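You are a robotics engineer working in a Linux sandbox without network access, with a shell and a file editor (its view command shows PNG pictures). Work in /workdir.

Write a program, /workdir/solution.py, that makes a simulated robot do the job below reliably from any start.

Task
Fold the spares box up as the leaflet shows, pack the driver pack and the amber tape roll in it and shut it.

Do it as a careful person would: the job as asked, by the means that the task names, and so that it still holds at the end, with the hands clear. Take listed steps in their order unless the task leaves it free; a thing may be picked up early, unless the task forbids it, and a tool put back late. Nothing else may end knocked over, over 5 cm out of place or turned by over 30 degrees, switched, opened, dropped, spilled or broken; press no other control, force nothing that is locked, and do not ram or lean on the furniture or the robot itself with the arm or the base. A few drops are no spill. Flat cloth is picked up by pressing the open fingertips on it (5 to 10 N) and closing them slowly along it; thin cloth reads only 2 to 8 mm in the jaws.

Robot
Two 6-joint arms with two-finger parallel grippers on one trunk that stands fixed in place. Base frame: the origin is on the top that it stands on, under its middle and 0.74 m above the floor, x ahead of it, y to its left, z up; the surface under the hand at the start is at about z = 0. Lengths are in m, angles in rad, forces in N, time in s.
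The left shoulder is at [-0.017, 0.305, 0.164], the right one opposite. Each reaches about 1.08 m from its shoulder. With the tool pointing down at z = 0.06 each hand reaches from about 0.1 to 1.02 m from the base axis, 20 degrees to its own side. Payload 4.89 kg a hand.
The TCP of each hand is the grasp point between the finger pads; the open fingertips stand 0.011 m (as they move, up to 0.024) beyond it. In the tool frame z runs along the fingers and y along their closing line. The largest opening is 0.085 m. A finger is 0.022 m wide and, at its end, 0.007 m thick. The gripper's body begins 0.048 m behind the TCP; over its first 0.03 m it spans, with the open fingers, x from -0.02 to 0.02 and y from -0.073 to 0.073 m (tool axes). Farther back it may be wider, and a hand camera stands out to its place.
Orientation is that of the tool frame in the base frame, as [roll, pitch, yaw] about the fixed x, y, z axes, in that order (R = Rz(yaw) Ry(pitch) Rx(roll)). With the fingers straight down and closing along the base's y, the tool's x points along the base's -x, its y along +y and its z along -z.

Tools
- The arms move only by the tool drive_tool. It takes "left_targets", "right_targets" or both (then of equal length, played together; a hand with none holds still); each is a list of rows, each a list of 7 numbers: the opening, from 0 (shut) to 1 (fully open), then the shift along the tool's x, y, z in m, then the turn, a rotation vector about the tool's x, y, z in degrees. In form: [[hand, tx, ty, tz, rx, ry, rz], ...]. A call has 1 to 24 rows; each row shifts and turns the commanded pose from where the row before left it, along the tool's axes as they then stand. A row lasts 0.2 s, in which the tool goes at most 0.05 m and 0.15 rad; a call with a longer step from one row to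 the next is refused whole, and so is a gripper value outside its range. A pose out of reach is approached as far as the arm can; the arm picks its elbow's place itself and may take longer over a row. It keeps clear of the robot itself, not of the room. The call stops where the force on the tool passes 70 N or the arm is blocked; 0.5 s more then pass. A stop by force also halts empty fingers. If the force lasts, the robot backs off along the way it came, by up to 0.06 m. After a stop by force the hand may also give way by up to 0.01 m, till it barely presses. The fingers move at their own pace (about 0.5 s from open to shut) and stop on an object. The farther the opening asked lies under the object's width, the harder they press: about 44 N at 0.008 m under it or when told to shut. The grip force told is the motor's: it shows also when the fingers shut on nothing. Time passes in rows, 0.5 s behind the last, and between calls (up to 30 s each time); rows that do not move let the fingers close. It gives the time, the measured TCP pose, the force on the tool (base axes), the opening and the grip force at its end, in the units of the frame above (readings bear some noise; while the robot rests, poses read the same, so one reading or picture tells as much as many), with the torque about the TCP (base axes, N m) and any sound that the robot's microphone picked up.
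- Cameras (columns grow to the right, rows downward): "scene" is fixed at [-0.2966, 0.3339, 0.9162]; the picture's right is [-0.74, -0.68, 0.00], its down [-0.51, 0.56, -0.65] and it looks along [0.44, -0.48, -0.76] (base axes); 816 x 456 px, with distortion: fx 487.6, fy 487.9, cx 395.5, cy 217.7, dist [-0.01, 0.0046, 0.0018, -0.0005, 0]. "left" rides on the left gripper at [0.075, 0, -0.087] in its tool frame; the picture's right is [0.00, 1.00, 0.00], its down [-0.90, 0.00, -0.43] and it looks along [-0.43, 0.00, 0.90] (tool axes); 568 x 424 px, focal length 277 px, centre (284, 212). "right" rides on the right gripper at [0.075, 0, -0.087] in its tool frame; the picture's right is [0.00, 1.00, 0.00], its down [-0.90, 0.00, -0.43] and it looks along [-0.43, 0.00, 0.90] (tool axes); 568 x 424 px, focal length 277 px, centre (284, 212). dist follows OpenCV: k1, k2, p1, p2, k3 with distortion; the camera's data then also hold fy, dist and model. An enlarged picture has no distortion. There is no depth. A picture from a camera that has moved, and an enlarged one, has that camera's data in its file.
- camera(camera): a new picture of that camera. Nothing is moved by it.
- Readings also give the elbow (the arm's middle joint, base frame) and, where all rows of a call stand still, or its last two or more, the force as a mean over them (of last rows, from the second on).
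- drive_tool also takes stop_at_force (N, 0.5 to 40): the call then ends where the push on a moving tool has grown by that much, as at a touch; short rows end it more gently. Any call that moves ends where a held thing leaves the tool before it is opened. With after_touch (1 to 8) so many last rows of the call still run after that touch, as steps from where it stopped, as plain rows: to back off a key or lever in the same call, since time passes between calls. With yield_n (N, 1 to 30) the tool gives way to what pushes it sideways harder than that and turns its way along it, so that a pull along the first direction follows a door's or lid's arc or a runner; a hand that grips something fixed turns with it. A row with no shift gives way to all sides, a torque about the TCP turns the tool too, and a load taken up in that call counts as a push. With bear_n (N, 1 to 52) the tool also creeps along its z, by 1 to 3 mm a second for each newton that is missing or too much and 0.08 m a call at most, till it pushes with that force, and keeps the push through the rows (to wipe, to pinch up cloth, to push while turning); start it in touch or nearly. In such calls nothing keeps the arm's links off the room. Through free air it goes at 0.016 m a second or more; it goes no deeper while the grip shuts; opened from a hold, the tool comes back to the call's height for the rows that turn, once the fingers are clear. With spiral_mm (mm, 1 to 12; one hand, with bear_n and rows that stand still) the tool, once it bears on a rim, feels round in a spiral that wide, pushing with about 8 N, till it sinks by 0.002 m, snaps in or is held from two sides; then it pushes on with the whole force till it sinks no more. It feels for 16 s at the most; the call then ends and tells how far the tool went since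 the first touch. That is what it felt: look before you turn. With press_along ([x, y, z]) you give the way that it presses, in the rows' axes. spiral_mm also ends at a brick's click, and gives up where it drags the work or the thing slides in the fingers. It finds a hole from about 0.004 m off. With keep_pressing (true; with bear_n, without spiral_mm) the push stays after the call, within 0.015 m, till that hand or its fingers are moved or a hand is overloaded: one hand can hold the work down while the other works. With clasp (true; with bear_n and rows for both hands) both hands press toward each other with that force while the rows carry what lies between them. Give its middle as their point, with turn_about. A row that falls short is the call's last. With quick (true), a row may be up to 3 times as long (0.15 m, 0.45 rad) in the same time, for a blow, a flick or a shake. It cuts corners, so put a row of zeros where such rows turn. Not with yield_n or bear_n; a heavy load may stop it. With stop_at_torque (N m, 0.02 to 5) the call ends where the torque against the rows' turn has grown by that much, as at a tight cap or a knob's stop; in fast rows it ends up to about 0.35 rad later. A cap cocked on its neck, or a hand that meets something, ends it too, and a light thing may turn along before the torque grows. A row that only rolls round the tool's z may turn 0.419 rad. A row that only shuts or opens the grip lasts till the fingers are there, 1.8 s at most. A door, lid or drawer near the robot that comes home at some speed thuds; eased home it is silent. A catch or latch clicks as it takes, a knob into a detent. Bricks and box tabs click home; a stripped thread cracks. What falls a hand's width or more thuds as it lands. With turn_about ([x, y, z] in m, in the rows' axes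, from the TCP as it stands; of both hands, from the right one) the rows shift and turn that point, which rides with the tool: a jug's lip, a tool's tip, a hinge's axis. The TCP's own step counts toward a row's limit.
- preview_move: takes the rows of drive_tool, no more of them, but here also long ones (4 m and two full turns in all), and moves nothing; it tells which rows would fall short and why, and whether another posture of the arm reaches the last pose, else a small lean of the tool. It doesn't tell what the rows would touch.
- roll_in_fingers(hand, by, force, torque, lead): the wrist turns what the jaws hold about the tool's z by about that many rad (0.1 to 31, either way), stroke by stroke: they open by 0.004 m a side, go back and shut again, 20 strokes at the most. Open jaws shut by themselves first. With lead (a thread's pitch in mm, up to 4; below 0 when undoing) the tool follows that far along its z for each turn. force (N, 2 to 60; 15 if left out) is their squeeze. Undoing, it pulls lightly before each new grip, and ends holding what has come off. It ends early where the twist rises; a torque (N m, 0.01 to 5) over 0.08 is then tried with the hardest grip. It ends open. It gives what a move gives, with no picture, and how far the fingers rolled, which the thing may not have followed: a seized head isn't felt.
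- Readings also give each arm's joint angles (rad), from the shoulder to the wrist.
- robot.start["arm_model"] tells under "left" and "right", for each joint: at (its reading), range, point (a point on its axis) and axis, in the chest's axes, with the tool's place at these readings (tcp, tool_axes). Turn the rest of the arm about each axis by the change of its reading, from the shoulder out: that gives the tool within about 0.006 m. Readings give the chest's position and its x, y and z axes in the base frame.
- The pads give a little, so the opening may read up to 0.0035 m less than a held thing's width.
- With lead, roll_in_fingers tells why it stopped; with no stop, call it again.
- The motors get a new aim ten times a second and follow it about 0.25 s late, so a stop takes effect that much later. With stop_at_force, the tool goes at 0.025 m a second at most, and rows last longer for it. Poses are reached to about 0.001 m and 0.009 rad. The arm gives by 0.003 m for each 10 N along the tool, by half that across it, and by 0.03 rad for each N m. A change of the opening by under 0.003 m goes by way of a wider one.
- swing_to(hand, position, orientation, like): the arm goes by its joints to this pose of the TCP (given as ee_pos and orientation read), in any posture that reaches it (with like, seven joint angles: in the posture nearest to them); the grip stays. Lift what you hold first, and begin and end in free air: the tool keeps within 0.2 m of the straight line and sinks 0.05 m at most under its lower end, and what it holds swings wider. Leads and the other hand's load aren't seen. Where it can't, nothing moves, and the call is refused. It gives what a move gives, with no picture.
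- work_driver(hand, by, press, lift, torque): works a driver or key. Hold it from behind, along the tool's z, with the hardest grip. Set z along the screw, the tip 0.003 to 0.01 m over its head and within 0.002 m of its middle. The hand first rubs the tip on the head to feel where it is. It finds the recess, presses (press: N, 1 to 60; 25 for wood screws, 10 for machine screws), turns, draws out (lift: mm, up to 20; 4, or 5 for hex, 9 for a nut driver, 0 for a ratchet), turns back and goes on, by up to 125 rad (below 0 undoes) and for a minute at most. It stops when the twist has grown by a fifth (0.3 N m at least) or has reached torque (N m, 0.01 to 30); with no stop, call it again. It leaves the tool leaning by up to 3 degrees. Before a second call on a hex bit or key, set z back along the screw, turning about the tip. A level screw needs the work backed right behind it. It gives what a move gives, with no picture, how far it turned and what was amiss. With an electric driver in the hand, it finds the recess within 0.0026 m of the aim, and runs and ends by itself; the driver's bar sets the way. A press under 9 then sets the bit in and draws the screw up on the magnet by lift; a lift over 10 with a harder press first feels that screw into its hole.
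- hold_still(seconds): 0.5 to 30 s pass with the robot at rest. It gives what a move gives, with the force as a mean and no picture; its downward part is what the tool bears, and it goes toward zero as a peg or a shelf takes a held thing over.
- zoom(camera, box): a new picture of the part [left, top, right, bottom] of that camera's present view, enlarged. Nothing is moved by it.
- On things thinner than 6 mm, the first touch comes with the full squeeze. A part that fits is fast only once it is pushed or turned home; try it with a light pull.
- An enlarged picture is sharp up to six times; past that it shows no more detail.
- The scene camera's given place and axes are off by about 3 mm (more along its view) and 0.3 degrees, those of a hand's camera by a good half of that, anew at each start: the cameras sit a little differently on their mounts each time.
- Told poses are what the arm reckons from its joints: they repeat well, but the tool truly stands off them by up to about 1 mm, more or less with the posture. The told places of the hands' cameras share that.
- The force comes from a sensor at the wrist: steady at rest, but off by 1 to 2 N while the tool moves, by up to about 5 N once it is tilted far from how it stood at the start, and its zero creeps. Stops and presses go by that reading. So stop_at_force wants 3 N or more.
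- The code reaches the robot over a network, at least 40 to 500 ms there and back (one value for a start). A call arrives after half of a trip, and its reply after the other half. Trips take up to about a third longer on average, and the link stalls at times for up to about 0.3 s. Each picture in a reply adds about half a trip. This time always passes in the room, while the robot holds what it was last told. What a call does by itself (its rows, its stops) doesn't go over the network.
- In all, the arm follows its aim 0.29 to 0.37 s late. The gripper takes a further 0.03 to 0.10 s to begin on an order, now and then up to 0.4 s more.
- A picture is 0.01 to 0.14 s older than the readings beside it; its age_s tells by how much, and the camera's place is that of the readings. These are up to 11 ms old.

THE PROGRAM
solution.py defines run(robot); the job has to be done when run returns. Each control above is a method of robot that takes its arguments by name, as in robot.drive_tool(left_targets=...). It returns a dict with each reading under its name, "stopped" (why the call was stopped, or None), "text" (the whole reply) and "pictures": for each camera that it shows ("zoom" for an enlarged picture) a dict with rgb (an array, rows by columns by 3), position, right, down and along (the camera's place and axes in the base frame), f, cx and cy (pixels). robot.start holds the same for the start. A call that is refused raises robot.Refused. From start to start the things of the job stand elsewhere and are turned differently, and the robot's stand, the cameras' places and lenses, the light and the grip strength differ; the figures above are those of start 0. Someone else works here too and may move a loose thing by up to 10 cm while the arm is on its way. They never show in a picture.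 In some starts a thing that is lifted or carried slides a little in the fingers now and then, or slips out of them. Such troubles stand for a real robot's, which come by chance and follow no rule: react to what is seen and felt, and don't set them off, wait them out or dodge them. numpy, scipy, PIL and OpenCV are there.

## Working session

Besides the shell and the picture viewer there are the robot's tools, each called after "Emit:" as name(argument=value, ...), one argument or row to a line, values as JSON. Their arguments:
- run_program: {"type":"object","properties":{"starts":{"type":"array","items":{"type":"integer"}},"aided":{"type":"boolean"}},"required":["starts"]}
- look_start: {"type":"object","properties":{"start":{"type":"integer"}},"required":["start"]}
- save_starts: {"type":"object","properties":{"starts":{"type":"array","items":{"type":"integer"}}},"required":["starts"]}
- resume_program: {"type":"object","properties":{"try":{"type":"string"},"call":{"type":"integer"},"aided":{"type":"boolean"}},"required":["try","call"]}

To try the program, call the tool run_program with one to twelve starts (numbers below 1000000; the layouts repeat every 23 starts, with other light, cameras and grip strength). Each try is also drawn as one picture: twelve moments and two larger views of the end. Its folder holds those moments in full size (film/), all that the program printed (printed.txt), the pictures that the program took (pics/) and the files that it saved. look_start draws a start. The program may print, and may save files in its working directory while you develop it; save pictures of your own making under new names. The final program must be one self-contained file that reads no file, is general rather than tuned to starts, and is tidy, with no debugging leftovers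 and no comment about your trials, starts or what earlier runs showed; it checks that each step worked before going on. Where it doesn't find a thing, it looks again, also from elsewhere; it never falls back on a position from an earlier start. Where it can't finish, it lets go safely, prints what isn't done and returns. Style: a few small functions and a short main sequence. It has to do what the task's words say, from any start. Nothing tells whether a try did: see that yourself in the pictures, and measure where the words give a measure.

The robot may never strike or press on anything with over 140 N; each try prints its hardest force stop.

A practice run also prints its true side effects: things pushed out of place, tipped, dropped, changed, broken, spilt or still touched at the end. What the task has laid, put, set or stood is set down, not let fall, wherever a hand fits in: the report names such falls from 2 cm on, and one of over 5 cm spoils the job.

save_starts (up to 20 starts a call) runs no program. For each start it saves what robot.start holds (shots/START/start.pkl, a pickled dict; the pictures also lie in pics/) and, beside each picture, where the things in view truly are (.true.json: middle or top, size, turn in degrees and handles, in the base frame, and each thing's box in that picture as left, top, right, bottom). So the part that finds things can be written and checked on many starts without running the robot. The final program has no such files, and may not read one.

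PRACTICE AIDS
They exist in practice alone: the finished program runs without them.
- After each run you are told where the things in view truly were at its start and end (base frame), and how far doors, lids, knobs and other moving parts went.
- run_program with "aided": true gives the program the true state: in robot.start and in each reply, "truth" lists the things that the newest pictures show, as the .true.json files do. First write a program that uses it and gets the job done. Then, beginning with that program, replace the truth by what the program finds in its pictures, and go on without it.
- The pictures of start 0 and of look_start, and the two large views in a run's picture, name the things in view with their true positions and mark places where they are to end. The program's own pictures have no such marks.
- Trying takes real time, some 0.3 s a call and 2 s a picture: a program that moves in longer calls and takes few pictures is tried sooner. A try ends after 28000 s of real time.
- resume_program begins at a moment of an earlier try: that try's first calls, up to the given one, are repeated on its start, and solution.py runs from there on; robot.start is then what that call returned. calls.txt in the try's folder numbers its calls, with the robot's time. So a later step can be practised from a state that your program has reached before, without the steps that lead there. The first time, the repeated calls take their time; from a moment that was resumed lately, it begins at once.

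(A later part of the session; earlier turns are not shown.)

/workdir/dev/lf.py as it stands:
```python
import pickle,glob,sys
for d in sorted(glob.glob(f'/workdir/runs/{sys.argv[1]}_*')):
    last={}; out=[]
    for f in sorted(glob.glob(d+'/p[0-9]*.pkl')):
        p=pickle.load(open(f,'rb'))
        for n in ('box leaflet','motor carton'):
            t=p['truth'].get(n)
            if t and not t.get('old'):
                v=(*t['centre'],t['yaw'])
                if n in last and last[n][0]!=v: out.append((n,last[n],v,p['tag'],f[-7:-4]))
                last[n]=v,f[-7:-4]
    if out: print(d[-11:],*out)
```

Emit:
run_program(
  starts=[81,82,83,84,85,86,87,88,89,90,91],
  aided=true,
)

```text
start 81: the program ran to its end; ended at 1077 s after 502 calls; force stops 0; side effects: none; picture: runs/114_start81/film.png
truly, at the start (base frame, m): spares box middle [0.082, 0.158, 0.002], turned -179.0 degrees; driver pack middle [0.211, 0.405, 0.009], turned 177.0 degrees; spares box inside top [0.082, 0.157, 0.003], turned -179.0 degrees; amber tape roll middle [0.285, 0.264, 0.008], turned -175.0 degrees; box leaflet middle [0.49, 0.103, 0.133], turned -109.0 degrees; spares box left back ear middle [0.196, 0.054, 0.002], turned to 0.0 degrees (shut 90.0, open 0.0); spares box left side middle [0.194, 0.161, 0.002], turned to 0.0 degrees (shut 90.0, open 0.0); spares box left lid wing middle [0.188, -0.052, 0.002], turned to 0.0 degrees (shut 90.0, open 0.0); spares box left front ear middle [0.192, 0.268, 0.002], turned to -0.0 degrees (shut 90.0, open 0.0); spares box back wall middle [0.084, 0.051, 0.002], turned to -0.0 degrees (shut 90.0, open 0.0); spares box lid middle [0.086, -0.051, 0.002], turned to 0.0 degrees (shut 90.0, open 0.0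)
truly, at the end (base frame, m): spares box middle [0.198, -0.027, 0.002], turned -155.0 degrees; spares box wall top middle [0.165, 0.044, 0.053], turned to 89.1 degrees (shut 90.0, open 0.0); spares box lid middle [0.201, -0.034, 0.053], turned to 91.9 degrees (shut 90.0, open 0.0); spares box lid flap middle [0.168, 0.037, 0.033], turned to 87.7 degrees (shut 90.0, open 0.0); spares box inner wall middle [0.166, 0.041, 0.028], turned to 90.1 degrees (shut 90.0, open 0.0); spares box front wall middle [0.163, 0.047, 0.027], turned to 89.4 degrees (shut 90.0, open 0.0); spares box right lid wing middle [0.126, -0.064, 0.034], turned to 95.2 degrees (shut 90.0, open 0.0); spares box back wall middle [0.232, -0.102, 0.027], turned to 87.5 degrees (shut 90.0, open 0.0); spares box right side middle [0.119, -0.064, 0.027], turned to 89.3 degrees (shut 90.0, open 0.0); spares box left lid wing middle [0.274, 0.004, 0.034], turned to 90.0 degrees (shut 90.0, open 0.0); spares box left side middle [0.276, 0.009, 0.027], turned to 89.3 degrees (shut 90.0, open 0.0); box leaflet middle [0.49, 0.103, 0.133], turned -109.0 degrees
truly, parts that move: spares box left back ear turns from 90 (shut) to 0 (open) degrees: 0 at the start, -20.8 to 151.5 on the way, 89.7 at the end; spares box left side turns from 90 (shut) to 0 (open) degrees: 0 at the start, 0 to 143.6 on the way, 89.3 at the end; spares box left lid wing turns from 90 (shut) to 0 (open) degrees: 0 at the start, 0 to 160.7 on the way, 90 at the end; spares box left front ear turns from 90 (shut) to 0 (open) degrees: -0 at the start, -20.9 to 143 on the way, 89.6 at the end; spares box back wall turns from 90 (shut) to 0 (open) degrees: -0 at the start, -0.3 to 90.5 on the way, 87.5 at the end; spares box lid turns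 from 90 (shut) to 0 (open) degrees: 0 at the start, -2.7 to 91.9 on the way, 91.9 at the end; spares box front wall turns from 90 (shut) to 0 (open) degrees: -0 at the start, -0.1 to 90.5 on the way, 89.4 at the end; spares box right side turns from 90 (shut) to 0 (open) degrees: 0 at the start, 0 to 142.3 on the way, 89.3 at the end

start 82: the program ran to its end; ended at 1278 s after 513 calls; force stops 0; side effects: none; picture: runs/114_start82/film.png
truly, at the start (base frame, m): spares box middle [0.034, -0.165, 0.002], turned 176.0 degrees; driver pack middle [0.269, 0.199, 0.009], turned -49.0 degrees; spares box inside top [0.034, -0.167, 0.003], turned 176.0 degrees; amber tape roll middle [0.297, -0.029, 0.008], turned 121.0 degrees; box leaflet middle [0.497, -0.135, 0.133], turned -79.0 degrees; motor carton middle [0.63, -0.74, 0.06], turned -94.0 degrees
truly, at the end (base frame, m): spares box lid middle [0.324, 0.259, 0.053], turned to 91.9 degrees (shut 90.0, open 0.0); spares box right lid wing middle [0.257, 0.305, 0.034], turned to 93.5 degrees (shut 90.0, open 0.0); spares box wall top middle [0.369, 0.332, 0.053], turned to 90.7 degrees (shut 90.0, open 0.0); spares box right side middle [0.254, 0.311, 0.027], turned to 89.4 degrees (shut 90.0, open 0.0); spares box left lid wing middle [0.395, 0.219, 0.034], turned to 90.6 degrees (shut 90.0, open 0.0); spares box left side middle [0.401, 0.219, 0.027], turned to 89.4 degrees (shut 90.0, open 0.0); spares box lid flap middle [0.365, 0.325, 0.033], turned to 87.7 degrees (shut 90.0, open 0.0); spares box inner wall middle [0.367, 0.328, 0.027], turned to 88.5 degrees (shut 90.0, open 0.0); spares box front wall middle [0.371, 0.335, 0.027], turned to 89.4 degrees (shut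 90.0, open 0.0); spares box back wall middle [0.283, 0.195, 0.027], turned to 87.5 degrees (shut 90.0, open 0.0); box leaflet middle [0.497, -0.135, 0.133], turned -79.0 degrees
truly, parts that move: spares box left back ear turns from 90 (shut) to 0 (open) degrees: 0 at the start, -12.9 to 149.5 on the way, 89.4 at the end; spares box left side turns from 90 (shut) to 0 (open) degrees: 0 at the start, 0 to 140.8 on the way, 89.4 at the end; spares box back wall turns from 90 (shut) to 0 (open) degrees: -0 at the start, -0.4 to 90.5 on the way, 87.5 at the end; spares box left lid wing turns from 90 (shut) to 0 (open) degrees: 0 at the start, 0 to 160.2 on the way, 90.6 at the end; spares box left front ear turns from 90 (shut) to 0 (open) degrees: -0 at the start, -12.9 to 140.8 on the way, 89.6 at the end; spares box lid turns from 90 (shut) to 0 (open) degrees: 0 at the start, -2.6 to 91.9 on the way, 91.9 at the end; spares box front wall turns from 90 (shut) to 0 (open) degrees: -0 at the start, -0.1 to 90.5 on the way, 89.4 at the end; spares box wall top turns from 90 (shut) to 0 (open) degrees: -0 at the start, -0 to 96.8 on the way, 90.7 at the end

start 83: the program ran to its end; ended at 1069 s after 449 calls; force stops 1, the hardest at 70 N; side effects: none; picture: runs/114_start83/film.png
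truly, at the start (base frame, m): spares box middle [0.078, 0.233, 0.002], turned 158.0 degrees; driver pack middle [0.307, 0.521, 0.009], turned -8.0 degrees; spares box inside top [0.078, 0.231, 0.003], turned 158.0 degrees; amber tape roll middle [0.162, 0.622, 0.008], turned 63.0 degrees; box leaflet middle [0.492, 0.183, 0.133], turned -99.0 degrees; spares box left back ear middle [0.142, 0.092, 0.002], turned to 0.0 degrees (shut 90.0, open 0.0); spares box left side middle [0.182, 0.191, 0.002], turned to -0.0 degrees (shut 90.0, open 0.0); spares box left front ear middle [0.222, 0.291, 0.002], turned to -0.0 degrees (shut 90.0, open 0.0); spares box left lid wing middle [0.093, -0.002, 0.002], turned to 0.0 degrees (shut 90.0, open 0.0)
truly, at the end (base frame, m): spares box middle [0.339, -0.147, 0.002], turned 43.0 degrees; spares box wall top middle [0.392, -0.205, 0.053], turned to 90.2 degrees (shut 90.0, open 0.0); spares box right lid wing middle [0.397, -0.089, 0.033], turned to 90.8 degrees (shut 90.0, open 0.0); spares box lid flap middle [0.386, -0.199, 0.033], turned to 87.5 degrees (shut 90.0, open 0.0); spares box front wall middle [0.394, -0.208, 0.027], turned to 89.4 degrees (shut 90.0, open 0.0); spares box right side middle [0.403, -0.089, 0.027], turned to 89.3 degrees (shut 90.0, open 0.0); spares box inner wall middle [0.389, -0.202, 0.027], turned to 89.0 degrees (shut 90.0, open 0.0); spares box lid middle [0.334, -0.142, 0.053], turned to 92.1 degrees (shut 90.0, open 0.0); spares box left lid wing middle [0.277, -0.199, 0.033], turned to 92.8 degrees (shut 90.0, open 0.0); spares box back wall middle [0.283, -0.086, 0.027], turned to 87.5 degrees (shut 90.0, open 0.0); spares box left side middle [0.275, -0.206, 0.027], turned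 to 89.3 degrees (shut 90.0, open 0.0); spares box left back ear middle [0.243, -0.129, 0.027], turned to 89.4 degrees (shut 90.0, open 0.0); motor carton middle [0.68, -0.39, 0.06], turned -94.0 degrees; box leaflet middle [0.54, 0.275, 0.133], turned -101.0 degrees
truly, parts that move: spares box left back ear turns from 90 (shut) to 0 (open) degrees: 0 at the start, -21.6 to 149.2 on the way, 89.4 at the end; spares box left side turns from 90 (shut) to 0 (open) degrees: -0 at the start, -0 to 143.9 on the way, 89.3 at the end; spares box left front ear turns from 90 (shut) to 0 (open) degrees: -0 at the start, -21.6 to 140.2 on the way, 89.6 at the end; spares box left lid wing turns from 90 (shut) to 0 (open) degrees: 0 at the start, 0 to 155.4 on the way, 92.8 at the end; spares box back wall turns from 90 (shut) to 0 (open) degrees: -0 at the start, -0.4 to 90.5 on the way, 87.5 at the end; spares box lid turns from 90 (shut) to 0 (open) degrees: -0 at the start, -2.6 to 92.1 on the way, 92.1 at the end; spares box right back ear turns from 90 (shut) to 0 (open) degrees: 0 at the start, -10.6 to 148.8 on the way, 89.4 at the end; spares box right side turns from 90 (shut) to 0 (open) degrees: -0 at the start, -0 to 139.7 on the way, 89.3 at the end

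start 84: the program ran to its end; ended at 891 s after 417 calls; force stops 0; side effects: none; picture: runs/114_start84/film.png
truly, at the start (base frame, m): spares box middle [0.191, -0.008, 0.002], turned -166.0 degrees; driver pack middle [0.25, 0.268, 0.009], turned 99.0 degrees; spares box inside top [0.191, -0.01, 0.003], turned -166.0 degrees; amber tape roll middle [0.052, 0.276, 0.008], turned -41.0 degrees; spares box left side middle [0.3, 0.019, 0.002], turned to 0.0 degrees (shut 90.0, open 0.0); spares box left front ear middle [0.273, 0.123, 0.002], turned to -0.0 degrees (shut 90.0, open 0.0); spares box left back ear middle [0.326, -0.085, 0.002], turned to 0.0 degrees (shut 90.0, open 0.0); box leaflet middle [0.508, -0.186, 0.133], turned -108.0 degrees; spares box front wall middle [0.165, 0.096, 0.002], turned to -0.0 degrees (shut 90.0, open 0.0); spares box wall top middle [0.158, 0.124, 0.002], turned to -0.0 degrees (shut 90.0, open 0.0); spares box back wall middle [0.217, -0.112, 0.002], turned to -0.0 degrees (shut 90.0, open 0.0); spares box inner wall middle [0.151, 0.151, 0.002], turned to -0.0 degrees (shut 90.0, open 0.0); spares box left lid wing middle [0.341, -0.19, 0.002], turned to 0.0 degrees (shut 90.0, open 0.0); spares box lid middle [0.242, -0.211, 0.002], turned to 0.0 degrees (shut 90.0, open 0.0); spares box right side middle [0.082, -0.036, 0.002], turned to 0.0 degrees (shut 90.0, open 0.0); spares box right front ear middle [0.056, 0.068, 0.002], turned to -0.0 degrees (shut 90.0, open 0.0)
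truly, at the end (base frame, m): spares box middle [0.337, 0.069, 0.002], turned 170.0 degrees; spares box wall top middle [0.35, 0.147, 0.052], turned to 92.6 degrees (shut 90.0, open 0.0); spares box lid flap middle [0.349, 0.139, 0.033], turned to 87.8 degrees (shut 90.0, open 0.0); spares box lid middle [0.336, 0.062, 0.053], turned to 91.8 degrees (shut 90.0, open 0.0); spares box front wall middle [0.351, 0.15, 0.027], turned to 89.5 degrees (shut 90.0, open 0.0); spares box inner wall middle [0.35, 0.143, 0.027], turned to 86.6 degrees (shut 90.0, open 0.0); spares box back wall middle [0.323, -0.012, 0.027], turned to 87.5 degrees (shut 90.0, open 0.0); spares box right lid wing middle [0.255, 0.08, 0.034], turned to 89.2 degrees (shut 90.0, open 0.0); spares box right side middle [0.252, 0.084, 0.027], turned to 89.6 degrees (shut 90.0, open 0.0); spares box left lid wing middle [0.415, 0.052, 0.034], turned to 96.0 degrees (shut 90.0, open 0.0); spares box left side middle [0.422, 0.054, 0.027], turned to 89.6 degrees (shut 90.0, open 0.0); box leaflet middle [0.508, -0.186, 0.133], turned -108.0 degrees
truly, parts that move: spares box left side turns from 90 (shut) to 0 (open) degrees: 0 at the start, 0 to 144 on the way, 89.6 at the end; spares box left front ear turns from 90 (shut) to 0 (open) degrees: -0 at the start, -22 to 139.4 on the way, 89.6 at the end; spares box left back ear turns from 90 (shut) to 0 (open) degrees: 0 at the start, -22 to 150.3 on the way, 89.4 at the end; spares box front wall turns from 90 (shut) to 0 (open) degrees: -0 at the start, -0.1 to 90.5 on the way, 89.5 at the end; spares box wall top turns from 90 (shut) to 0 (open) degrees: -0 at the start, -0 to 97.6 on the way, 92.6 at the end; spares box back wall turns from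 90 (shut) to 0 (open) degrees: -0 at the start, -0.2 to 90.5 on the way, 87.5 at the end; spares box inner wall turns from 90 (shut) to 0 (open) degrees: -0 at the start, -0 to 108 on the way, 86.6 at the end; spares box left lid wing turns from 90 (shut) to 0 (open) degrees: 0 at the start, 0 to 160.5 on the way, 96 at the end

start 85: the program ran to its end; ended at 1034 s after 426 calls; force stops 1, the hardest at 70 N; side effects: none; picture: runs/114_start85/film.png
truly, at the start (base frame, m): spares box middle [0.175, -0.055, 0.002], turned -178.0 degrees; driver pack middle [0.136, 0.26, 0.009], turned 115.0 degrees; amber tape roll middle [0.246, 0.208, 0.008], turned 70.0 degrees; box leaflet middle [0.527, -0.122, 0.133], turned -91.0 degrees; spares box left side middle [0.287, -0.052, 0.002], turned to 0.0 degrees (shut 90.0, open 0.0); spares box left back ear middle [0.289, -0.159, 0.002], turned to 0.0 degrees (shut 90.0, open 0.0)
truly, at the end (base frame, m): spares box middle [0.321, 0.213, 0.002], turned 148.0 degrees; driver pack middle [0.103, 0.309, 0.009], turned 112.0 degrees; spares box inside top [0.32, 0.212, 0.003], turned 148.0 degrees; amber tape roll middle [0.338, 0.419, 0.008], turned 90.0 degrees; spares box wall top middle [0.363, 0.28, 0.052], turned to 93.4 degrees (shut 90.0, open 0.0); spares box left lid wing middle [0.278, -0.008, 0.037], turned to 89.9 degrees (shut 90.0, open 0.0); spares box inner wall middle [0.361, 0.277, 0.027], turned to 85.8 degrees (shut 90.0, open 0.0); spares box front wall middle [0.364, 0.283, 0.027], turned to 89.5 degrees (shut 90.0, open 0.0); spares box right side middle [0.247, 0.26, 0.027], turned to 89.6 degrees (shut 90.0, open 0.0); spares box lid middle [0.209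, 0.037, 0.017], turned to -2.6 degrees (shut 90.0, open 0.0); spares box lid flap middle [0.166, -0.031, 0.045], turned to 70.0 degrees (shut 90.0, open 0.0); spares box left front ear middle [0.411, 0.249, 0.027], turned to 89.6 degrees (shut 90.0, open 0.0); spares box left side middle [0.394, 0.167, 0.027], turned to 89.6 degrees (shut 90.0, open 0.0); spares box left back ear middle [0.328, 0.116, 0.027], turned to 90.1 degrees (shut 90.0, open 0.0); spares box right back ear middle [0.229, 0.178, 0.027], turned to 88.9 degrees (shut 90.0, open 0.0); spares box right lid wing middle [0.141, 0.079, 0.036], turned to 95.6 degrees (shut 90.0, open 0.0)
truly, parts that move: spares box left side turns from 90 (shut) to 0 (open) degrees: 0 at the start, 0 to 142.7 on the way, 89.6 at the end; spares box left back ear turns from 90 (shut) to 0 (open) degrees: 0 at the start, -18.4 to 151.9 on the way, 90.1 at the end; spares box back wall turns from 90 (shut) to 0 (open) degrees: -0 at the start, -0.4 to 8.4 on the way, 8.4 at the end; spares box lid turns from 90 (shut) to 0 (open) degrees: 0 at the start, -2.7 to 2.4 on the way, -2.6 at the end; spares box left lid wing turns from 90 (shut) to 0 (open) degrees: 0 at the start, 0 to 159.3 on the way, 89.9 at the end; spares box right back ear turns from 90 (shut) to 0 (open) degrees: 0 at the start, -18.1 to 149.6 on the way, 88.9 at the end; spares box right lid wing turns from 90 (shut) to 0 (open) degrees: 0 at the start, 0 to 159.8 on the way, 95.6 at the end; spares box right side turns from 90 (shut) to 0 (open) degrees: 0 at the start, 0 to 142.6 on the way, 89.6 at the end

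start 86: the program ran to its end; ended at 981 s after 430 calls; force stops 1, the hardest at 70 N; side effects: none; picture: runs/114_start86/film.png
truly, at the start (base frame, m): spares box middle [0.126, -0.174, 0.002], turned 169.0 degrees; driver pack middle [0.086, 0.183, 0.009], turned -161.0 degrees; spares box inside top [0.126, -0.176, 0.003], turned 169.0 degrees; amber tape roll middle [0.259, 0.094, 0.008], turned 9.0 degrees; box leaflet middle [0.521, -0.107, 0.133], turned -104.0 degrees; motor carton middle [0.63, -0.74, 0.06], turned -94.0 degrees
truly, at the end (base frame, m): spares box middle [0.301, 0.103, 0.002], turned 173.0 degrees; spares box lid middle [0.3, 0.096, 0.053], turned to 91.9 degrees (shut 90.0, open 0.0); spares box wall top middle [0.311, 0.181, 0.052], turned to 91.9 degrees (shut 90.0, open 0.0); spares box lid flap middle [0.31, 0.173, 0.033], turned to 87.7 degrees (shut 90.0, open 0.0); spares box back wall middle [0.29, 0.021, 0.027], turned to 87.5 degrees (shut 90.0, open 0.0); spares box front wall middle [0.311, 0.184, 0.027], turned to 89.4 degrees (shut 90.0, open 0.0); spares box left lid wing middle [0.382, 0.089, 0.034], turned to 89.9 degrees (shut 90.0, open 0.0); spares box inner wall middle [0.31, 0.177, 0.027], turned to 87.3 degrees (shut 90.0, open 0.0); spares box left side middle [0.387, 0.092, 0.027], turned to 89.6 degrees (shut 90.0, open 0.0); spares box right back ear middle [0.233, 0.032, 0.027], turned to 89.4 degrees (shut 90.0, open 0.0); spares box right lid wing middle [0.22, 0.109, 0.034], turned to 93.4 degrees (shut 90.0, open 0.0); spares box right side middle [0.215, 0.114, 0.027], turned to 89.7 degrees (shut 90.0, open 0.0); box leaflet middle [0.521, -0.107, 0.133], turned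 -104.0 degrees
truly, parts that move: spares box left side turns from 90 (shut) to 0 (open) degrees: 0 at the start, 0 to 142.5 on the way, 89.6 at the end; spares box right side turns from 90 (shut) to 0 (open) degrees: 0 at the start, 0 to 142.6 on the way, 89.7 at the end; spares box front wall turns from 90 (shut) to 0 (open) degrees: -0 at the start, -0.1 to 90.5 on the way, 89.4 at the end; spares box right front ear turns from 90 (shut) to 0 (open) degrees: -0 at the start, -18.2 to 140.4 on the way, 89.6 at the end; spares box back wall turns from 90 (shut) to 0 (open) degrees: -0 at the start, -0.4 to 90.5 on the way, 87.5 at the end; spares box right back ear turns from 90 (shut) to 0 (open) degrees: 0 at the start, -18.2 to 150.2 on the way, 89.4 at the end; spares box wall top turns from 90 (shut) to 0 (open) degrees: -0 at the start, -0 to 97.1 on the way, 91.9 at the end; spares box inner wall turns from 90 (shut) to 0 (open) degrees: -0 at the start, -0 to 108 on the way, 87.3 at the end

start 87: the program ran to its end; ended at 1040 s after 463 calls; force stops 2, the hardest at 70 N; side effects: none; picture: runs/114_start87/film.png
truly, at the start (base frame, m): spares box middle [0.161, -0.044, 0.002], turned 173.0 degrees; driver pack middle [0.179, 0.325, 0.009], turned 44.0 degrees; spares box inside top [0.161, -0.045, 0.003], turned 173.0 degrees; amber tape roll middle [0.254, 0.224, 0.008], turned -159.0 degrees; box leaflet middle [0.532, -0.064, 0.133], turned -70.0 degrees; spares box left front ear middle [0.285, 0.05, 0.002], turned to -0.0 degrees (shut 90.0, open 0.0); spares box left side middle [0.273, -0.057, 0.002], turned to 0.0 degrees (shut 90.0, open 0.0); clogged hot end middle [0.38, 1.07, 0.06], turned -90.0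 degrees; new hot end middle [0.38, 1.11, 0.06], turned -90.0 degrees; spares box wall top middle [0.177, 0.092, 0.002], turned to -0.0 degrees (shut 90.0, open 0.0); spares box inner wall middle [0.181, 0.12, 0.002], turned to -0.0 degrees (shut 90.0, open 0.0); spares box front wall middle [0.174, 0.063, 0.002], turned to -0.0 degrees (shut 90.0, open 0.0); spares box left back ear middle [0.26, -0.163, 0.002], turned to 0.0 degrees (shut 90.0, open 0.0); motor unit middle [0.26, 1.13, 0.025], turned -90.0 degrees
truly, at the end (base frame, m): spares box middle [0.322, 0.233, 0.002], turned 151.0 degrees; spares box lid middle [0.319, 0.226, 0.053], turned to 92.2 degrees (shut 90.0, open 0.0); spares box right lid wing middle [0.25, 0.269, 0.033], turned to 95.0 degrees (shut 90.0, open 0.0); spares box wall top middle [0.361, 0.301, 0.052], turned to 93.3 degrees (shut 90.0, open 0.0); spares box right side middle [0.247, 0.275, 0.027], turned to 89.7 degrees (shut 90.0, open 0.0); spares box back wall middle [0.282, 0.161, 0.027], turned to 87.5 degrees (shut 90.0, open 0.0); spares box lid flap middle [0.357, 0.294, 0.032], turned to 87.5 degrees (shut 90.0, open 0.0); spares box left lid wing middle [0.392, 0.189, 0.033], turned to 90.2 degrees (shut 90.0, open 0.0); spares box inner wall middle [0.359, 0.298, 0.027], turned to 85.9 degrees (shut 90.0, open 0.0); spares box front wall middle [0.362, 0.304, 0.027], turned to 89.5 degrees (shut 90.0, open 0.0); spares box left side middle [0.398, 0.19, 0.027], turned to 89.7 degrees (shut 90.0, open 0.0); box leaflet middle [0.532, -0.064, 0.133], turned -70.0 degrees
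truly, parts that move: spares box left front ear turns from 90 (shut) to 0 (open) degrees: -0 at the start, -22.7 to 138.8 on the way, 89.6 at the end; spares box left side turns from 90 (shut) to 0 (open) degrees: 0 at the start, 0 to 144.3 on the way, 89.7 at the end; spares box wall top turns from 90 (shut) to 0 (open) degrees: -0 at the start, -0 to 97.5 on the way, 93.3 at the end; spares box inner wall turns from 90 (shut) to 0 (open) degrees: -0 at the start, -0 to 106.2 on the way, 85.9 at the end; spares box front wall turns from 90 (shut) to 0 (open) degrees: -0 at the start, -0.1 to 90.4 on the way, 89.5 at the end; spares box left back ear turns from 90 (shut) to 0 (open) degrees: 0 at the start, -22.7 to 149.3 on the way, 89.4 at the end; spares box back wall turns from 90 (shut) to 0 (open) degrees: -0 at the start, -0.4 to 90.5 on the way, 87.5 at the end; spares box lid turns from 90 (shut) to 0 (open) degrees: 0 at the start, -2.5 to 92.2 on the way, 92.2 at the end

start 88: the program ran to its end; ended at 1057 s after 457 calls; force stops 1, the hardest at 70 N; side effects: none; picture: runs/114_start88/film.png
truly, at the start (base frame, m): spares box middle [0.193, -0.157, 0.002], turned 157.0 degrees; driver pack middle [0.386, 0.22, 0.009], turned 67.0 degrees; spares box inside top [0.192, -0.158, 0.003], turned 157.0 degrees; amber tape roll middle [0.072, 0.214, 0.008], turned -169.0 degrees; box leaflet middle [0.495, -0.212, 0.133], turned -85.0 degrees; spares box left side middle [0.296, -0.201, 0.002], turned to 0.0 degrees (shut 90.0, open 0.0)
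truly, at the end (base frame, m): spares box middle [0.366, 0.129, 0.002], turned 133.0 degrees; spares box inside top [0.364, 0.128, 0.003], turned 133.0 degrees; spares box wall top middle [0.423, 0.183, 0.053], turned to 91.1 degrees (shut 90.0, open 0.0); spares box lid middle [0.36, 0.124, 0.053], turned to 92.1 degrees (shut 90.0, open 0.0); spares box lid flap middle [0.417, 0.177, 0.033], turned to 87.5 degrees (shut 90.0, open 0.0); spares box inner wall middle [0.42, 0.18, 0.027], turned to 88.1 degrees (shut 90.0, open 0.0); spares box left front ear middle [0.462, 0.141, 0.027], turned to 89.6 degrees (shut 90.0, open 0.0); spares box front wall middle [0.425, 0.185, 0.027], turned to 89.4 degrees (shut 90.0, open 0.0); spares box back wall middle [0.305, 0.072, 0.027], turned to 87.5 degrees (shut 90.0, open 0.0); spares box left lid wing middle [0.419, 0.067, 0.033], turned to 90.4 degrees (shut 90.0, open 0.0); spares box left side middle [0.425, 0.066, 0.027], turned to 89.4 degrees (shut 90.0, open 0.0); spares box right lid wing middle [0.308, 0.185, 0.033], turned to 94.3 degrees (shut 90.0, open 0.0); spares box right side middle [0.306, 0.192, 0.027], turned to 89.4 degrees (shut 90.0, open 0.0); box leaflet middle [0.495, -0.212, 0.133], turned -85.0 degrees
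truly, parts that move: spares box left side turns from 90 (shut) to 0 (open) degrees: 0 at the start, 0 to 140.9 on the way, 89.4 at the end; spares box right side turns from 90 (shut) to 0 (open) degrees: 0 at the start, 0 to 140.1 on the way, 89.4 at the end; spares box back wall turns from 90 (shut) to 0 (open) degrees: -0 at the start, -0.2 to 90.5 on the way, 87.5 at the end; spares box right back ear turns from 90 (shut) to 0 (open) degrees: 0 at the start, -11.4 to 150.2 on the way, 89.4 at the end; spares box front wall turns from 90 (shut) to 0 (open) degrees: -0 at the start, -0.1 to 90.5 on the way, 89.4 at the end; spares box right front ear turns from 90 (shut) to 0 (open) degrees: -0 at the start, -11.4 to 139.9 on the way, 89.6 at the end; spares box wall top turns from 90 (shut) to 0 (open) degrees: -0 at the start, -0 to 97.1 on the way, 91.1 at the end; spares box left back ear turns from 90 (shut) to 0 (open) degrees: 0 at the start, -13.1 to 150.8 on the way, 89.6 at the end

start 89: the program ran to its end; ended at 938 s after 431 calls; force stops 0; side effects: none; picture: runs/114_start89/film.png
truly, at the start (base frame, m): spares box middle [0.174, -0.143, 0.002], turned 162.0 degrees; spares box inside top [0.174, -0.145, 0.003], turned 162.0 degrees; amber tape roll middle [0.061, 0.147, 0.008], turned -178.0 degrees; box leaflet middle [0.513, -0.03, 0.133], turned -99.0 degrees; spares box left back ear middle [0.247, -0.28, 0.002], turned to 0.0 degrees (shut 90.0, open 0.0); spares box left side middle [0.281, -0.178, 0.002], turned to 0.0 degrees (shut 90.0, open 0.0); spares box left front ear middle [0.314, -0.076, 0.002], turned to -0.0 degrees (shut 90.0, open 0.0); spares box left lid wing middle [0.205, -0.377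, 0.002], turned to 0.0 degrees (shut 90.0, open 0.0); motor carton middle [0.68, -0.69, 0.06], turned -94.0 degrees
truly, at the end (base frame, m): spares box middle [0.265, 0.073, 0.002], turned -178.0 degrees; spares box lid middle [0.265, 0.066, 0.053], turned to 91.8 degrees (shut 90.0, open 0.0); spares box wall top middle [0.262, 0.152, 0.052], turned to 91.5 degrees (shut 90.0, open 0.0); spares box right lid wing middle [0.183, 0.066, 0.034], turned to 89.9 degrees (shut 90.0, open 0.0); spares box back wall middle [0.268, -0.009, 0.027], turned to 87.5 degrees (shut 90.0, open 0.0); spares box left lid wing middle [0.345, 0.073, 0.034], turned to 95.0 degrees (shut 90.0, open 0.0); spares box lid flap middle [0.262, 0.143, 0.033], turned to 87.8 degrees (shut 90.0, open 0.0); spares box right back ear middle [0.209, -0.007, 0.027], turned to 89.4 degrees (shut 90.0, open 0.0); spares box front wall middle [0.262, 0.155, 0.027], turned to 89.4 degrees (shut 90.0, open 0.0); spares box inner wall middle [0.262, 0.148, 0.027], turned to 87.7 degrees (shut 90.0, open 0.0); spares box right side middle [0.178, 0.07, 0.027], turned to 89.6 degrees (shut 90.0, open 0.0); spares box left side middle [0.351, 0.076, 0.027], turned to 89.6 degrees (shut 90.0, open 0.0); box leaflet middle [0.513, -0.03, 0.133], turned -99.0 degrees
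truly, parts that move: spares box left back ear turns from 90 (shut) to 0 (open) degrees: 0 at the start, -13.6 to 152.8 on the way, 89.4 at the end; spares box left side turns from 90 (shut) to 0 (open) degrees: 0 at the start, 0 to 141.1 on the way, 89.6 at the end; spares box left front ear turns from 90 (shut) to 0 (open) degrees: -0 at the start, -13.6 to 140.8 on the way, 89.6 at the end; spares box left lid wing turns from 90 (shut) to 0 (open) degrees: 0 at the start, 0 to 158.9 on the way, 95 at the end; spares box back wall turns from 90 (shut) to 0 (open) degrees: -0 at the start, -0.2 to 90.5 on the way, 87.5 at the end; spares box right side turns from 90 (shut) to 0 (open) degrees: 0 at the start, 0 to 142 on the way, 89.6 at the end; spares box right back ear turns from 90 (shut) to 0 (open) degrees: 0 at the start, -16.4 to 148.5 on the way, 89.4 at the end; spares box front wall turns from 90 (shut) to 0 (open) degrees: -0 at the start, -0.1 to 90.5 on the way, 89.4 at the end

start 90: the program ran to its end; ended at 1090 s after 500 calls; force stops 0; side effects: none; picture: runs/114_start90/film.png
truly, at the start (base frame, m): spares box middle [0.062, -0.172, 0.002], turned -157.0 degrees; driver pack middle [0.234, 0.242, 0.009], turned 103.0 degrees; spares box inside top [0.063, -0.174, 0.003], turned -157.0 degrees; amber tape roll middle [0.125, 0.118, 0.008], turned 71.0 degrees; box leaflet middle [0.438, -0.122, 0.133], turned -97.0 degrees; motor carton middle [0.63, -0.74, 0.06], turned -94.0 degrees
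truly, at the end (base frame, m): spares box middle [0.242, 0.102, 0.002], turned 171.0 degrees; spares box lid middle [0.241, 0.095, 0.054], turned to 91.5 degrees (shut 90.0, open 0.0); spares box wall top middle [0.254, 0.18, 0.053], turned to 88.4 degrees (shut 90.0, open 0.0); spares box left lid wing middle [0.323, 0.086, 0.034], turned to 90.0 degrees (shut 90.0, open 0.0); spares box left side middle [0.328, 0.089, 0.027], turned to 89.2 degrees (shut 90.0, open 0.0); spares box left front ear middle [0.311, 0.171, 0.027], turned to 89.6 degrees (shut 90.0, open 0.0); spares box lid flap middle [0.253, 0.172, 0.034], turned to 88.1 degrees (shut 90.0, open 0.0); spares box inner wall middle [0.253, 0.176, 0.028], turned to 90.7 degrees (shut 90.0, open 0.0); spares box front wall middle [0.255, 0.183, 0.027], turned to 89.4 degrees (shut 90.0, open 0.0); spares box right lid wing middle [0.162, 0.111, 0.034], turned to 94.1 degrees (shut 90.0, open 0.0); spares box right side middle [0.156, 0.115, 0.027], turned to 89.2 degrees (shut 90.0, open 0.0); spares box back wall middle [0.23, 0.021, 0.027], turned to 87.5 degrees (shut 90.0, open 0.0); spares box right back ear middle [0.173, 0.033, 0.027], turned to 89.4 degrees (shut 90.0, open 0.0); box leaflet middle [0.438, -0.122, 0.133], turned -97.0 degrees
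truly, parts that move: spares box left back ear turns from 90 (shut) to 0 (open) degrees: 0 at the start, -19.9 to 150.2 on the way, 89.6 at the end; spares box back wall turns from 90 (shut) to 0 (open) degrees: -0 at the start, -0.4 to 90.5 on the way, 87.5 at the end; spares box left side turns from 90 (shut) to 0 (open) degrees: 0 at the start, 0 to 143.3 on the way, 89.2 at the end; spares box lid turns from 90 (shut) to 0 (open) degrees: 0 at the start, -2.6 to 91.5 on the way, 91.5 at the end; spares box left lid wing turns from 90 (shut) to 0 (open) degrees: 0 at the start, 0 to 160.9 on the way, 90 at the end; spares box right back ear turns from 90 (shut) to 0 (open) degrees: 0 at the start, -19.8 to 151.1 on the way, 89.4 at the end; spares box right side turns from 90 (shut) to 0 (open) degrees: 0 at the start, 0 to 143.2 on the way, 89.2 at the end; spares box front wall turns from 90 (shut) to 0 (open) degrees: -0 at the start, -0.1 to 90.5 on the way, 89.4 at the end

start 91: the program ran to its end; ended at 1033 s after 442 calls; force stops 1, the hardest at 70 N; side effects: none; picture: runs/114_start91/film.png
truly, at the start (base frame, m): spares box middle [0.231, -0.123, 0.002], turned -173.0 degrees; driver pack middle [0.227, 0.23, 0.009], turned -6.0 degrees; spares box inside top [0.231, -0.125, 0.003], turned -173.0 degrees; amber tape roll middle [0.085, 0.134, 0.008], turned -92.0 degrees; box leaflet middle [0.576, -0.098, 0.133], turned -91.0 degrees; spares box left back ear middle [0.356, -0.215, 0.002], turned to 0.0 degrees (shut 90.0, open 0.0); spares box left side middle [0.342, -0.109, 0.002], turned to 0.0 degrees (shut 90.0, open 0.0); spares box left lid wing middle [0.359, -0.321, 0.002], turned to 0.0 degrees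 (shut 90.0, open 0.0); spares box left front ear middle [0.328, -0.002, 0.002], turned to -0.0 degrees (shut 90.0, open 0.0); spares box back wall middle [0.245, -0.229, 0.002], turned to -0.0 degrees (shut 90.0, open 0.0); spares box lid middle [0.257, -0.33, 0.002], turned to 0.0 degrees (shut 90.0, open 0.0)
truly, at the end (base frame, m): spares box middle [0.376, 0.21, 0.002], turned 148.0 degrees; spares box lid middle [0.373, 0.204, 0.053], turned to 92.0 degrees (shut 90.0, open 0.0); spares box right lid wing middle [0.306, 0.249, 0.034], turned to 94.8 degrees (shut 90.0, open 0.0); spares box back wall middle [0.333, 0.14, 0.027], turned to 87.5 degrees (shut 90.0, open 0.0); spares box left lid wing middle [0.444, 0.164, 0.034], turned to 90.0 degrees (shut 90.0, open 0.0); spares box right side middle [0.303, 0.256, 0.027], turned to 89.5 degrees (shut 90.0, open 0.0); spares box left side middle [0.45, 0.165, 0.027], turned to 89.5 degrees (shut 90.0, open 0.0); spares box wall top middle [0.418, 0.277, 0.052], turned to 92.0 degrees (shut 90.0, open 0.0); spares box lid flap middle [0.413, 0.27, 0.033], turned to 87.6 degrees (shut 90.0, open 0.0); spares box inner wall middle [0.416, 0.274, 0.027], turned to 87.2 degrees (shut 90.0, open 0.0); spares box front wall middle [0.419, 0.28, 0.027], turned to 89.4 degrees (shut 90.0, open 0.0); box leaflet middle [0.576, -0.098, 0.133], turned -91.0 degrees
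truly, parts that move: spares box left back ear turns from 90 (shut) to 0 (open) degrees: 0 at the start, -17.6 to 150.6 on the way, 89.4 at the end; spares box left side turns from 90 (shut) to 0 (open) degrees: 0 at the start, 0 to 142.4 on the way, 89.5 at the end; spares box left lid wing turns from 90 (shut) to 0 (open) degrees: 0 at the start, 0 to 159.4 on the way, 90 at the end; spares box left front ear turns from 90 (shut) to 0 (open) degrees: -0 at the start, -17.7 to 140 on the way, 89.6 at the end; spares box back wall turns from 90 (shut) to 0 (open) degrees: -0 at the start, -0.4 to 90.5 on the way, 87.5 at the end; spares box lid turns from 90 (shut) to 0 (open) degrees: 0 at the start, -2.7 to 92 on the way, 92 at the end; spares box right lid wing turns from 90 (shut) to 0 (open) degrees: 0 at the start, 0 to 158.6 on the way, 94.8 at the end; spares box lid flap turns from 90 (shut) to 0 (open) degrees: 0 at the start, 0 to 127.1 on the way, 87.6 at the end
```

```bash
cd /workdir && dev/s
```

```text
[81=12] 0.6,-0.6,1.0 walls [-0.705 1. ] x -0.105 0.725 clutter 2095 slide pack roll S- slide S+ FE- BE- slide FE+ BE+ hook tuck cc slide W- W+ slide flap loosen pack roll [lost] roll shut [end t 1077.1 cpu 61] err 3.0
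[82=13] -2.8,-1.8,-1.0 walls [-1. 1.] x -0.105 0.73 clutter 2287 slide pack roll slide S- S+ FE- BE- slide FE+ BE+ hook tuck pack cc slide pack W- W+ flap loosen pack roll shut [end t 1277.3 cpu 52] err 1.6
[83=14] -2.4,-3.1,0.6 walls [-0.55 1. ] x -0.07 0.78 clutter 1861 slide S- S+ FE- FE+ BE- slide BE+ hook tuck cc slide W+ W- flap {t=848 left passed its limit a [0.1209 0.1201 0.0238]} loosen pack roll shut [end t 1068.8 cpu 52] err 2.3
[84=15] -1.7,-1.8,0.0 walls [-1. 1.] x -0.06 0.78 clutter 2219 S- slide S+ FE- FE+ BE- BE+ hook<RIM=45/43> tuck cc W- W+ slide flap loosen pack roll shut [end t 890.8 cpu 50] err 1.9
[85=16] 0.7,0.5,0.6 walls [-1. 1.] x -0.06 0.78 clutter 2257 S- slide S+ FE- FE+ BE- BE+ hook roll(n4 a1.00) slide tuck cc W- W+ {t=779 left passed its limit a [0.0936 0.1137 0.0253]} flap loosen pack [lost] pack [FAILED in carry : the driver pack can't be reached] pack [FAILED in carry : the driver pack can't be reached] pack [FAILED in carry : the driver pack can't be reached] pack [FAILED in carry : the driver pack can't be reached] pack [FAILED in carry : the driver pack can't be reached] pack [FAILED in carry : the driver pack can't be reached] pack [FAILED in carry : the driver pack can't be reached] pack [FAILED in carry : the driver pack can't be reached] [Stopped, as 'driver pack' didn't work out. Not done: driver pack, amber tape roll, shut.] [end t 1032.8 cpu 109] err 2.5
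[86=17] -1.5,-0.8,0.0 walls [-1. 1.] x -0.105 0.73 clutter 2481 S- slide roll S+ FE- FE+ BE- BE+ hook tuck cc W- W+ slide flap loosen pack roll shut {t=936 left passed its limit a [0.3128 0.1953 0.0737]} [end t 980.0 cpu 52] err 2.8
[87=18] 10.1,1.3,2.0 walls [-1. 1.] x -0.06 0.78 clutter 2152 S- slide S+ FE- FE+ BE- BE+ hook {t=468 left passed its limit  [0.2027 0.1299 0.0242]}<RIM=45/46> slide pack roll<FR=25/24> tuck roll cc W- W+ flap loosen pack roll shut {t=999 left passed its limit a [0.368  0.3138 0.0743]} [end t 1039.2 cpu 54] err 2.4
[88=19] 0.7,1.1,1.0 walls [-1. 1.] x -0.06 0.775 clutter 1899 S- S+ FE- FE+ slide pack BE- BE+ hook tuck cc W- flap slide W+ loosen pack [lost] pack roll shut {t=1013 left passed its limit a [0.4345 0.1934 0.074 ]} [end t 1056.2 cpu 49] err 1.7
[89=20] -3.9,-0.3,-0.2 walls [-1. 1.] x -0.06 0.78 clutter 2277 S- S+ FE- slide pack FE+ BE- BE+ hook<RIM=1/48> tuck cc W- W+ slide flap loosen pack roll shut [end t 937.3 cpu 48] err 3.3
[90=21] -0.3,0.7,1.0 walls [-1. 1.] x -0.105 0.725 clutter 2309 slide S- S+ slide roll FE- BE- BE+ slide FE+ hook tuck cc slide pack [lost] pack W- flap slide W+ loosen pack roll shut [end t 1089.5 cpu 61] err 1.6
[91=22] 0.7,-3.5,-0.2 walls [-1. 1.] x -0.065 0.785 clutter 2124 S- S+ FE- FE+ BE- slide pack BE+ hook(n4 a1.00) tuck cc W- W+ roll flap loosen pack roll shut {t=992 left passed its limit a [0.4258 0.2891 0.0745]} [end t 1032.3 cpu 55] err 1.8
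```

```bash
cd /workdir && python3 dev/lf.py 114;  for r in 097 098 107 086 087; do python3 dev/lf.py $r; done; grep -A12 -m1 "# loosen" runs/114_start85/log.txt | cut -c1-150
```

```text
114_start83 ('box leaflet', ((0.492, 0.183, 0.133, -99.0), '005'), (0.54, 0.275, 0.133, -101.0), 'carry driver pack', '072')
098_start28 ('box leaflet', ((0.42, -0.084, 0.133, -80.0), '063'), (0.425, -0.082, 0.133, -81.0), 'tuck', '064') ('box leaflet', ((0.425, -0.082, 0.133, -81.0), '064'), (0.474, -0.065, 0.133, -92.0), 'tuck', '068')
107_start60 ('box leaflet', ((0.492, 0.183, 0.133, -99.0), '005'), (0.493, 0.184, 0.133, -99.0), 'wing-', '057')
# loosen
   <t=900 p71 0.322,0.214,148 n=2 a=1.00> e=-0.4,-1.0,-0.3 LID=-3/0 W-=90/92
# carry driver pack
   <plan> left [  0.136   0.262 116.2  ] [  0.291   0.223 147.689] lean 30
   <pack p72> [  0.14    0.261 114.6  ] -0.8,-4.0,-0.4
   <pack p73> [  0.106   0.31  110.6  ] -0.2,-3.2,-1.4
  lost
   <t=937 p75 0.322,0.214,148 n=2 a=1.00> e=-0.4,-1.0,-0.3 BK=8/6
   <plan> left [  0.44   0.34 110.6 ] [  0.291   0.223 147.689] lean 0
   <plan> left [  0.5   0.3 110.6] [  0.291   0.223 147.689] lean 0
   <plan> left [  0.52   0.2  110.6 ] [  0.291   0.223 147.689] lean 0
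   <plan> left [  0.54   0.26 110.6 ] [  0.291   0.223 147.689] lean 0
   <plan> left [  0.48   0.38 110.6 ] [  0.291   0.223 147.689] lean 0
```

View /workdir/runs/114_start83/film.png

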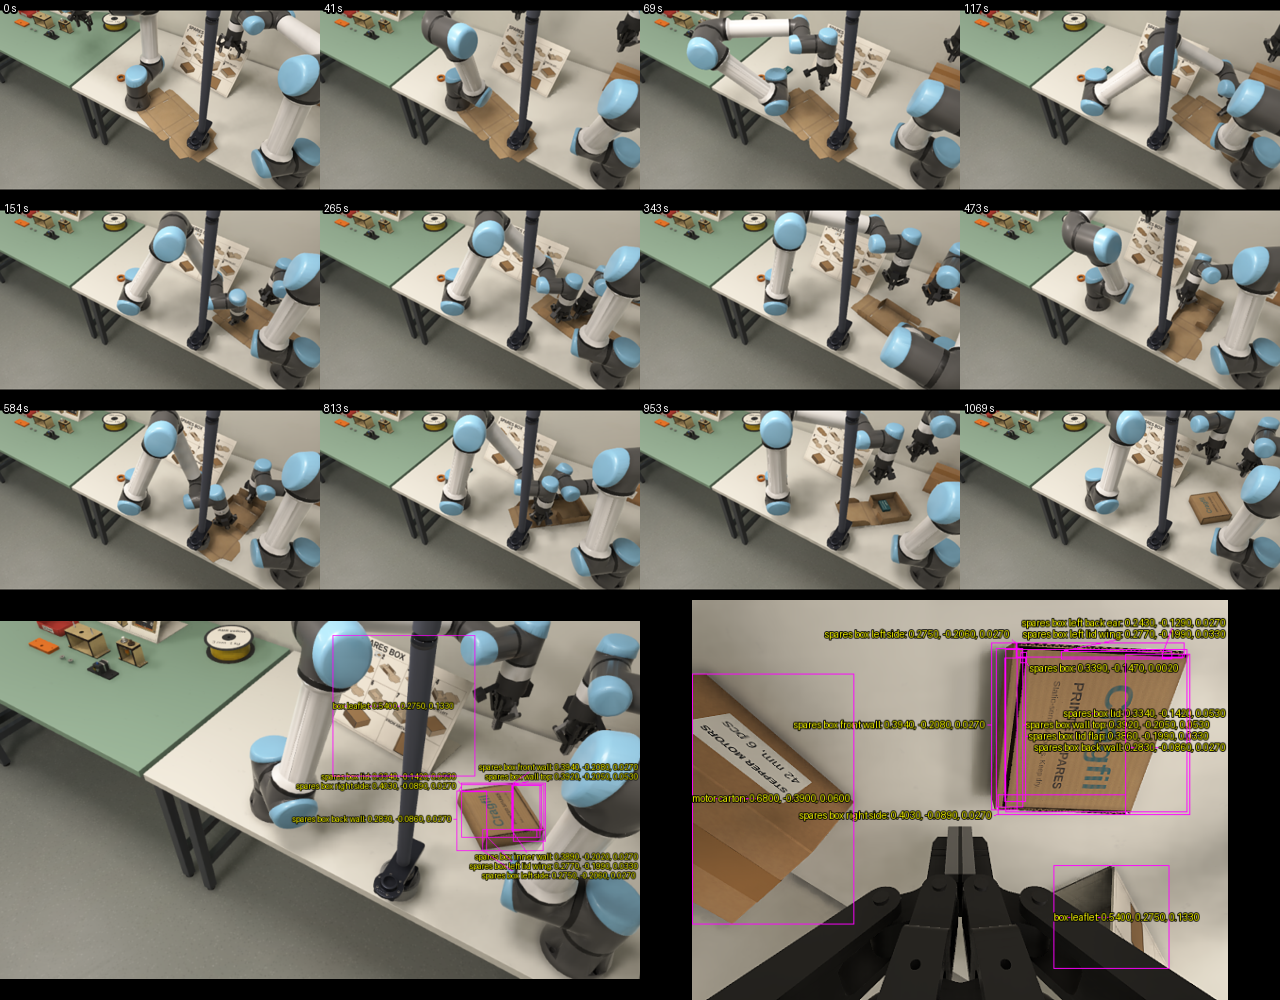

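```bash
cd /workdir && ls runs/114_start83/film; python3 - <<'E'
import glob
from PIL import Image,ImageDraw
F=sorted(glob.glob('/workdir/runs/114_start83/film/*.png'))[:12]
out=Image.new('RGB',(4*340,3*300))
for k,f in enumerate(F):
    i=Image.open(f).convert('RGB'); w,h=i.size
    c=i.crop((int(.45*w),0,int(.85*w),int(.62*h))).resize((340,300)); ImageDraw.Draw(c).text((3,3),f[-16:],fill=(255,0,0)); out.paste(c,(k%4*340,k//4*300))
out.save('/workdir/tmp/a.png')
E
head -24 runs/114_start83/log.txt | cut -c1-120; ls runs/114_start83/pics | wc -l; ls runs/114_start83/pics | head -12
```

```text
00_0s.png
01_41s.png
02_69s.png
03_117s.png
04_151s.png
05_265s.png
06_343s.png
07_473s.png
08_584s.png
09_813s.png
10_953s.png
11_1069s.png
   <t=73 p11 0.077,0.233,158 n=2 a=0.97> e=0.6,0.5,0.4 
   <pack p11> [  0.305   0.521 171.8  ] -2.0,-0.3,-0.2
   <roll p11> [0.162 0.618 8.   ] -3.6,-1.8,-55.0
leaflet [  0.394   0.201 261.6  ] -2.4,-3.1,0.6 walls [-0.55  1.  ] x -0.07 0.78 clutter 1861 off [ 1.5  -0.25 -2.5 ] [ 
# slide
   <goal> [  0.285  -0.193 158.2  ]
   <t=127 p15 0.265,-0.162,164 n=2 a=1.00> e=1.1,-1.0,-0.4 
# side-
   <t=198 p19 0.264,-0.162,163 n=2 a=0.97> e=0.5,-0.7,0.2 S-=86/86 FE-=-9/0 BE-=-9/0
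# side+
   <t=287 p23 0.267,-0.163,163 n=2 a=0.96> e=0.3,-0.2,-0.0 S+=83/83
# front ear-
   <t=344 p27 0.266,-0.163,163 n=2 a=0.98> e=1.8,-0.4,0.2 FE-=83/82
# front ear+
   <t=389 p31 0.267,-0.163,163 n=2 a=0.98> e=0.6,0.3,-0.0 FE+=83/82
# back ear-
   <t=433 p35 0.267,-0.163,163 n=2 a=1.00> e=0.9,-0.7,-0.0 BE-=89/88
# slide
   <goal> [ 0.269 -0.114 77.245]
   <t=486 p39 0.267,-0.114,77 n=2 a=0.99> e=-0.6,1.3,0.2 
# back ear+
   <t=531 p43 0.267,-0.114,77 n=2 a=1.00> e=-0.7,1.8,0.2 BE+=88/90
# hook
   <t=611 p47 0.266,-0.114,77 n=2 a=1.00> e=-0.7,1.8,0.2 FR=27/26 RIM=49/50
174
000_left.json
000_left.png
000_right.json
000_right.png
000_scene.json
000_scene.png
012_left.json
012_left.png
013_right.json
013_right.png
018_left.json
018_left.png
```

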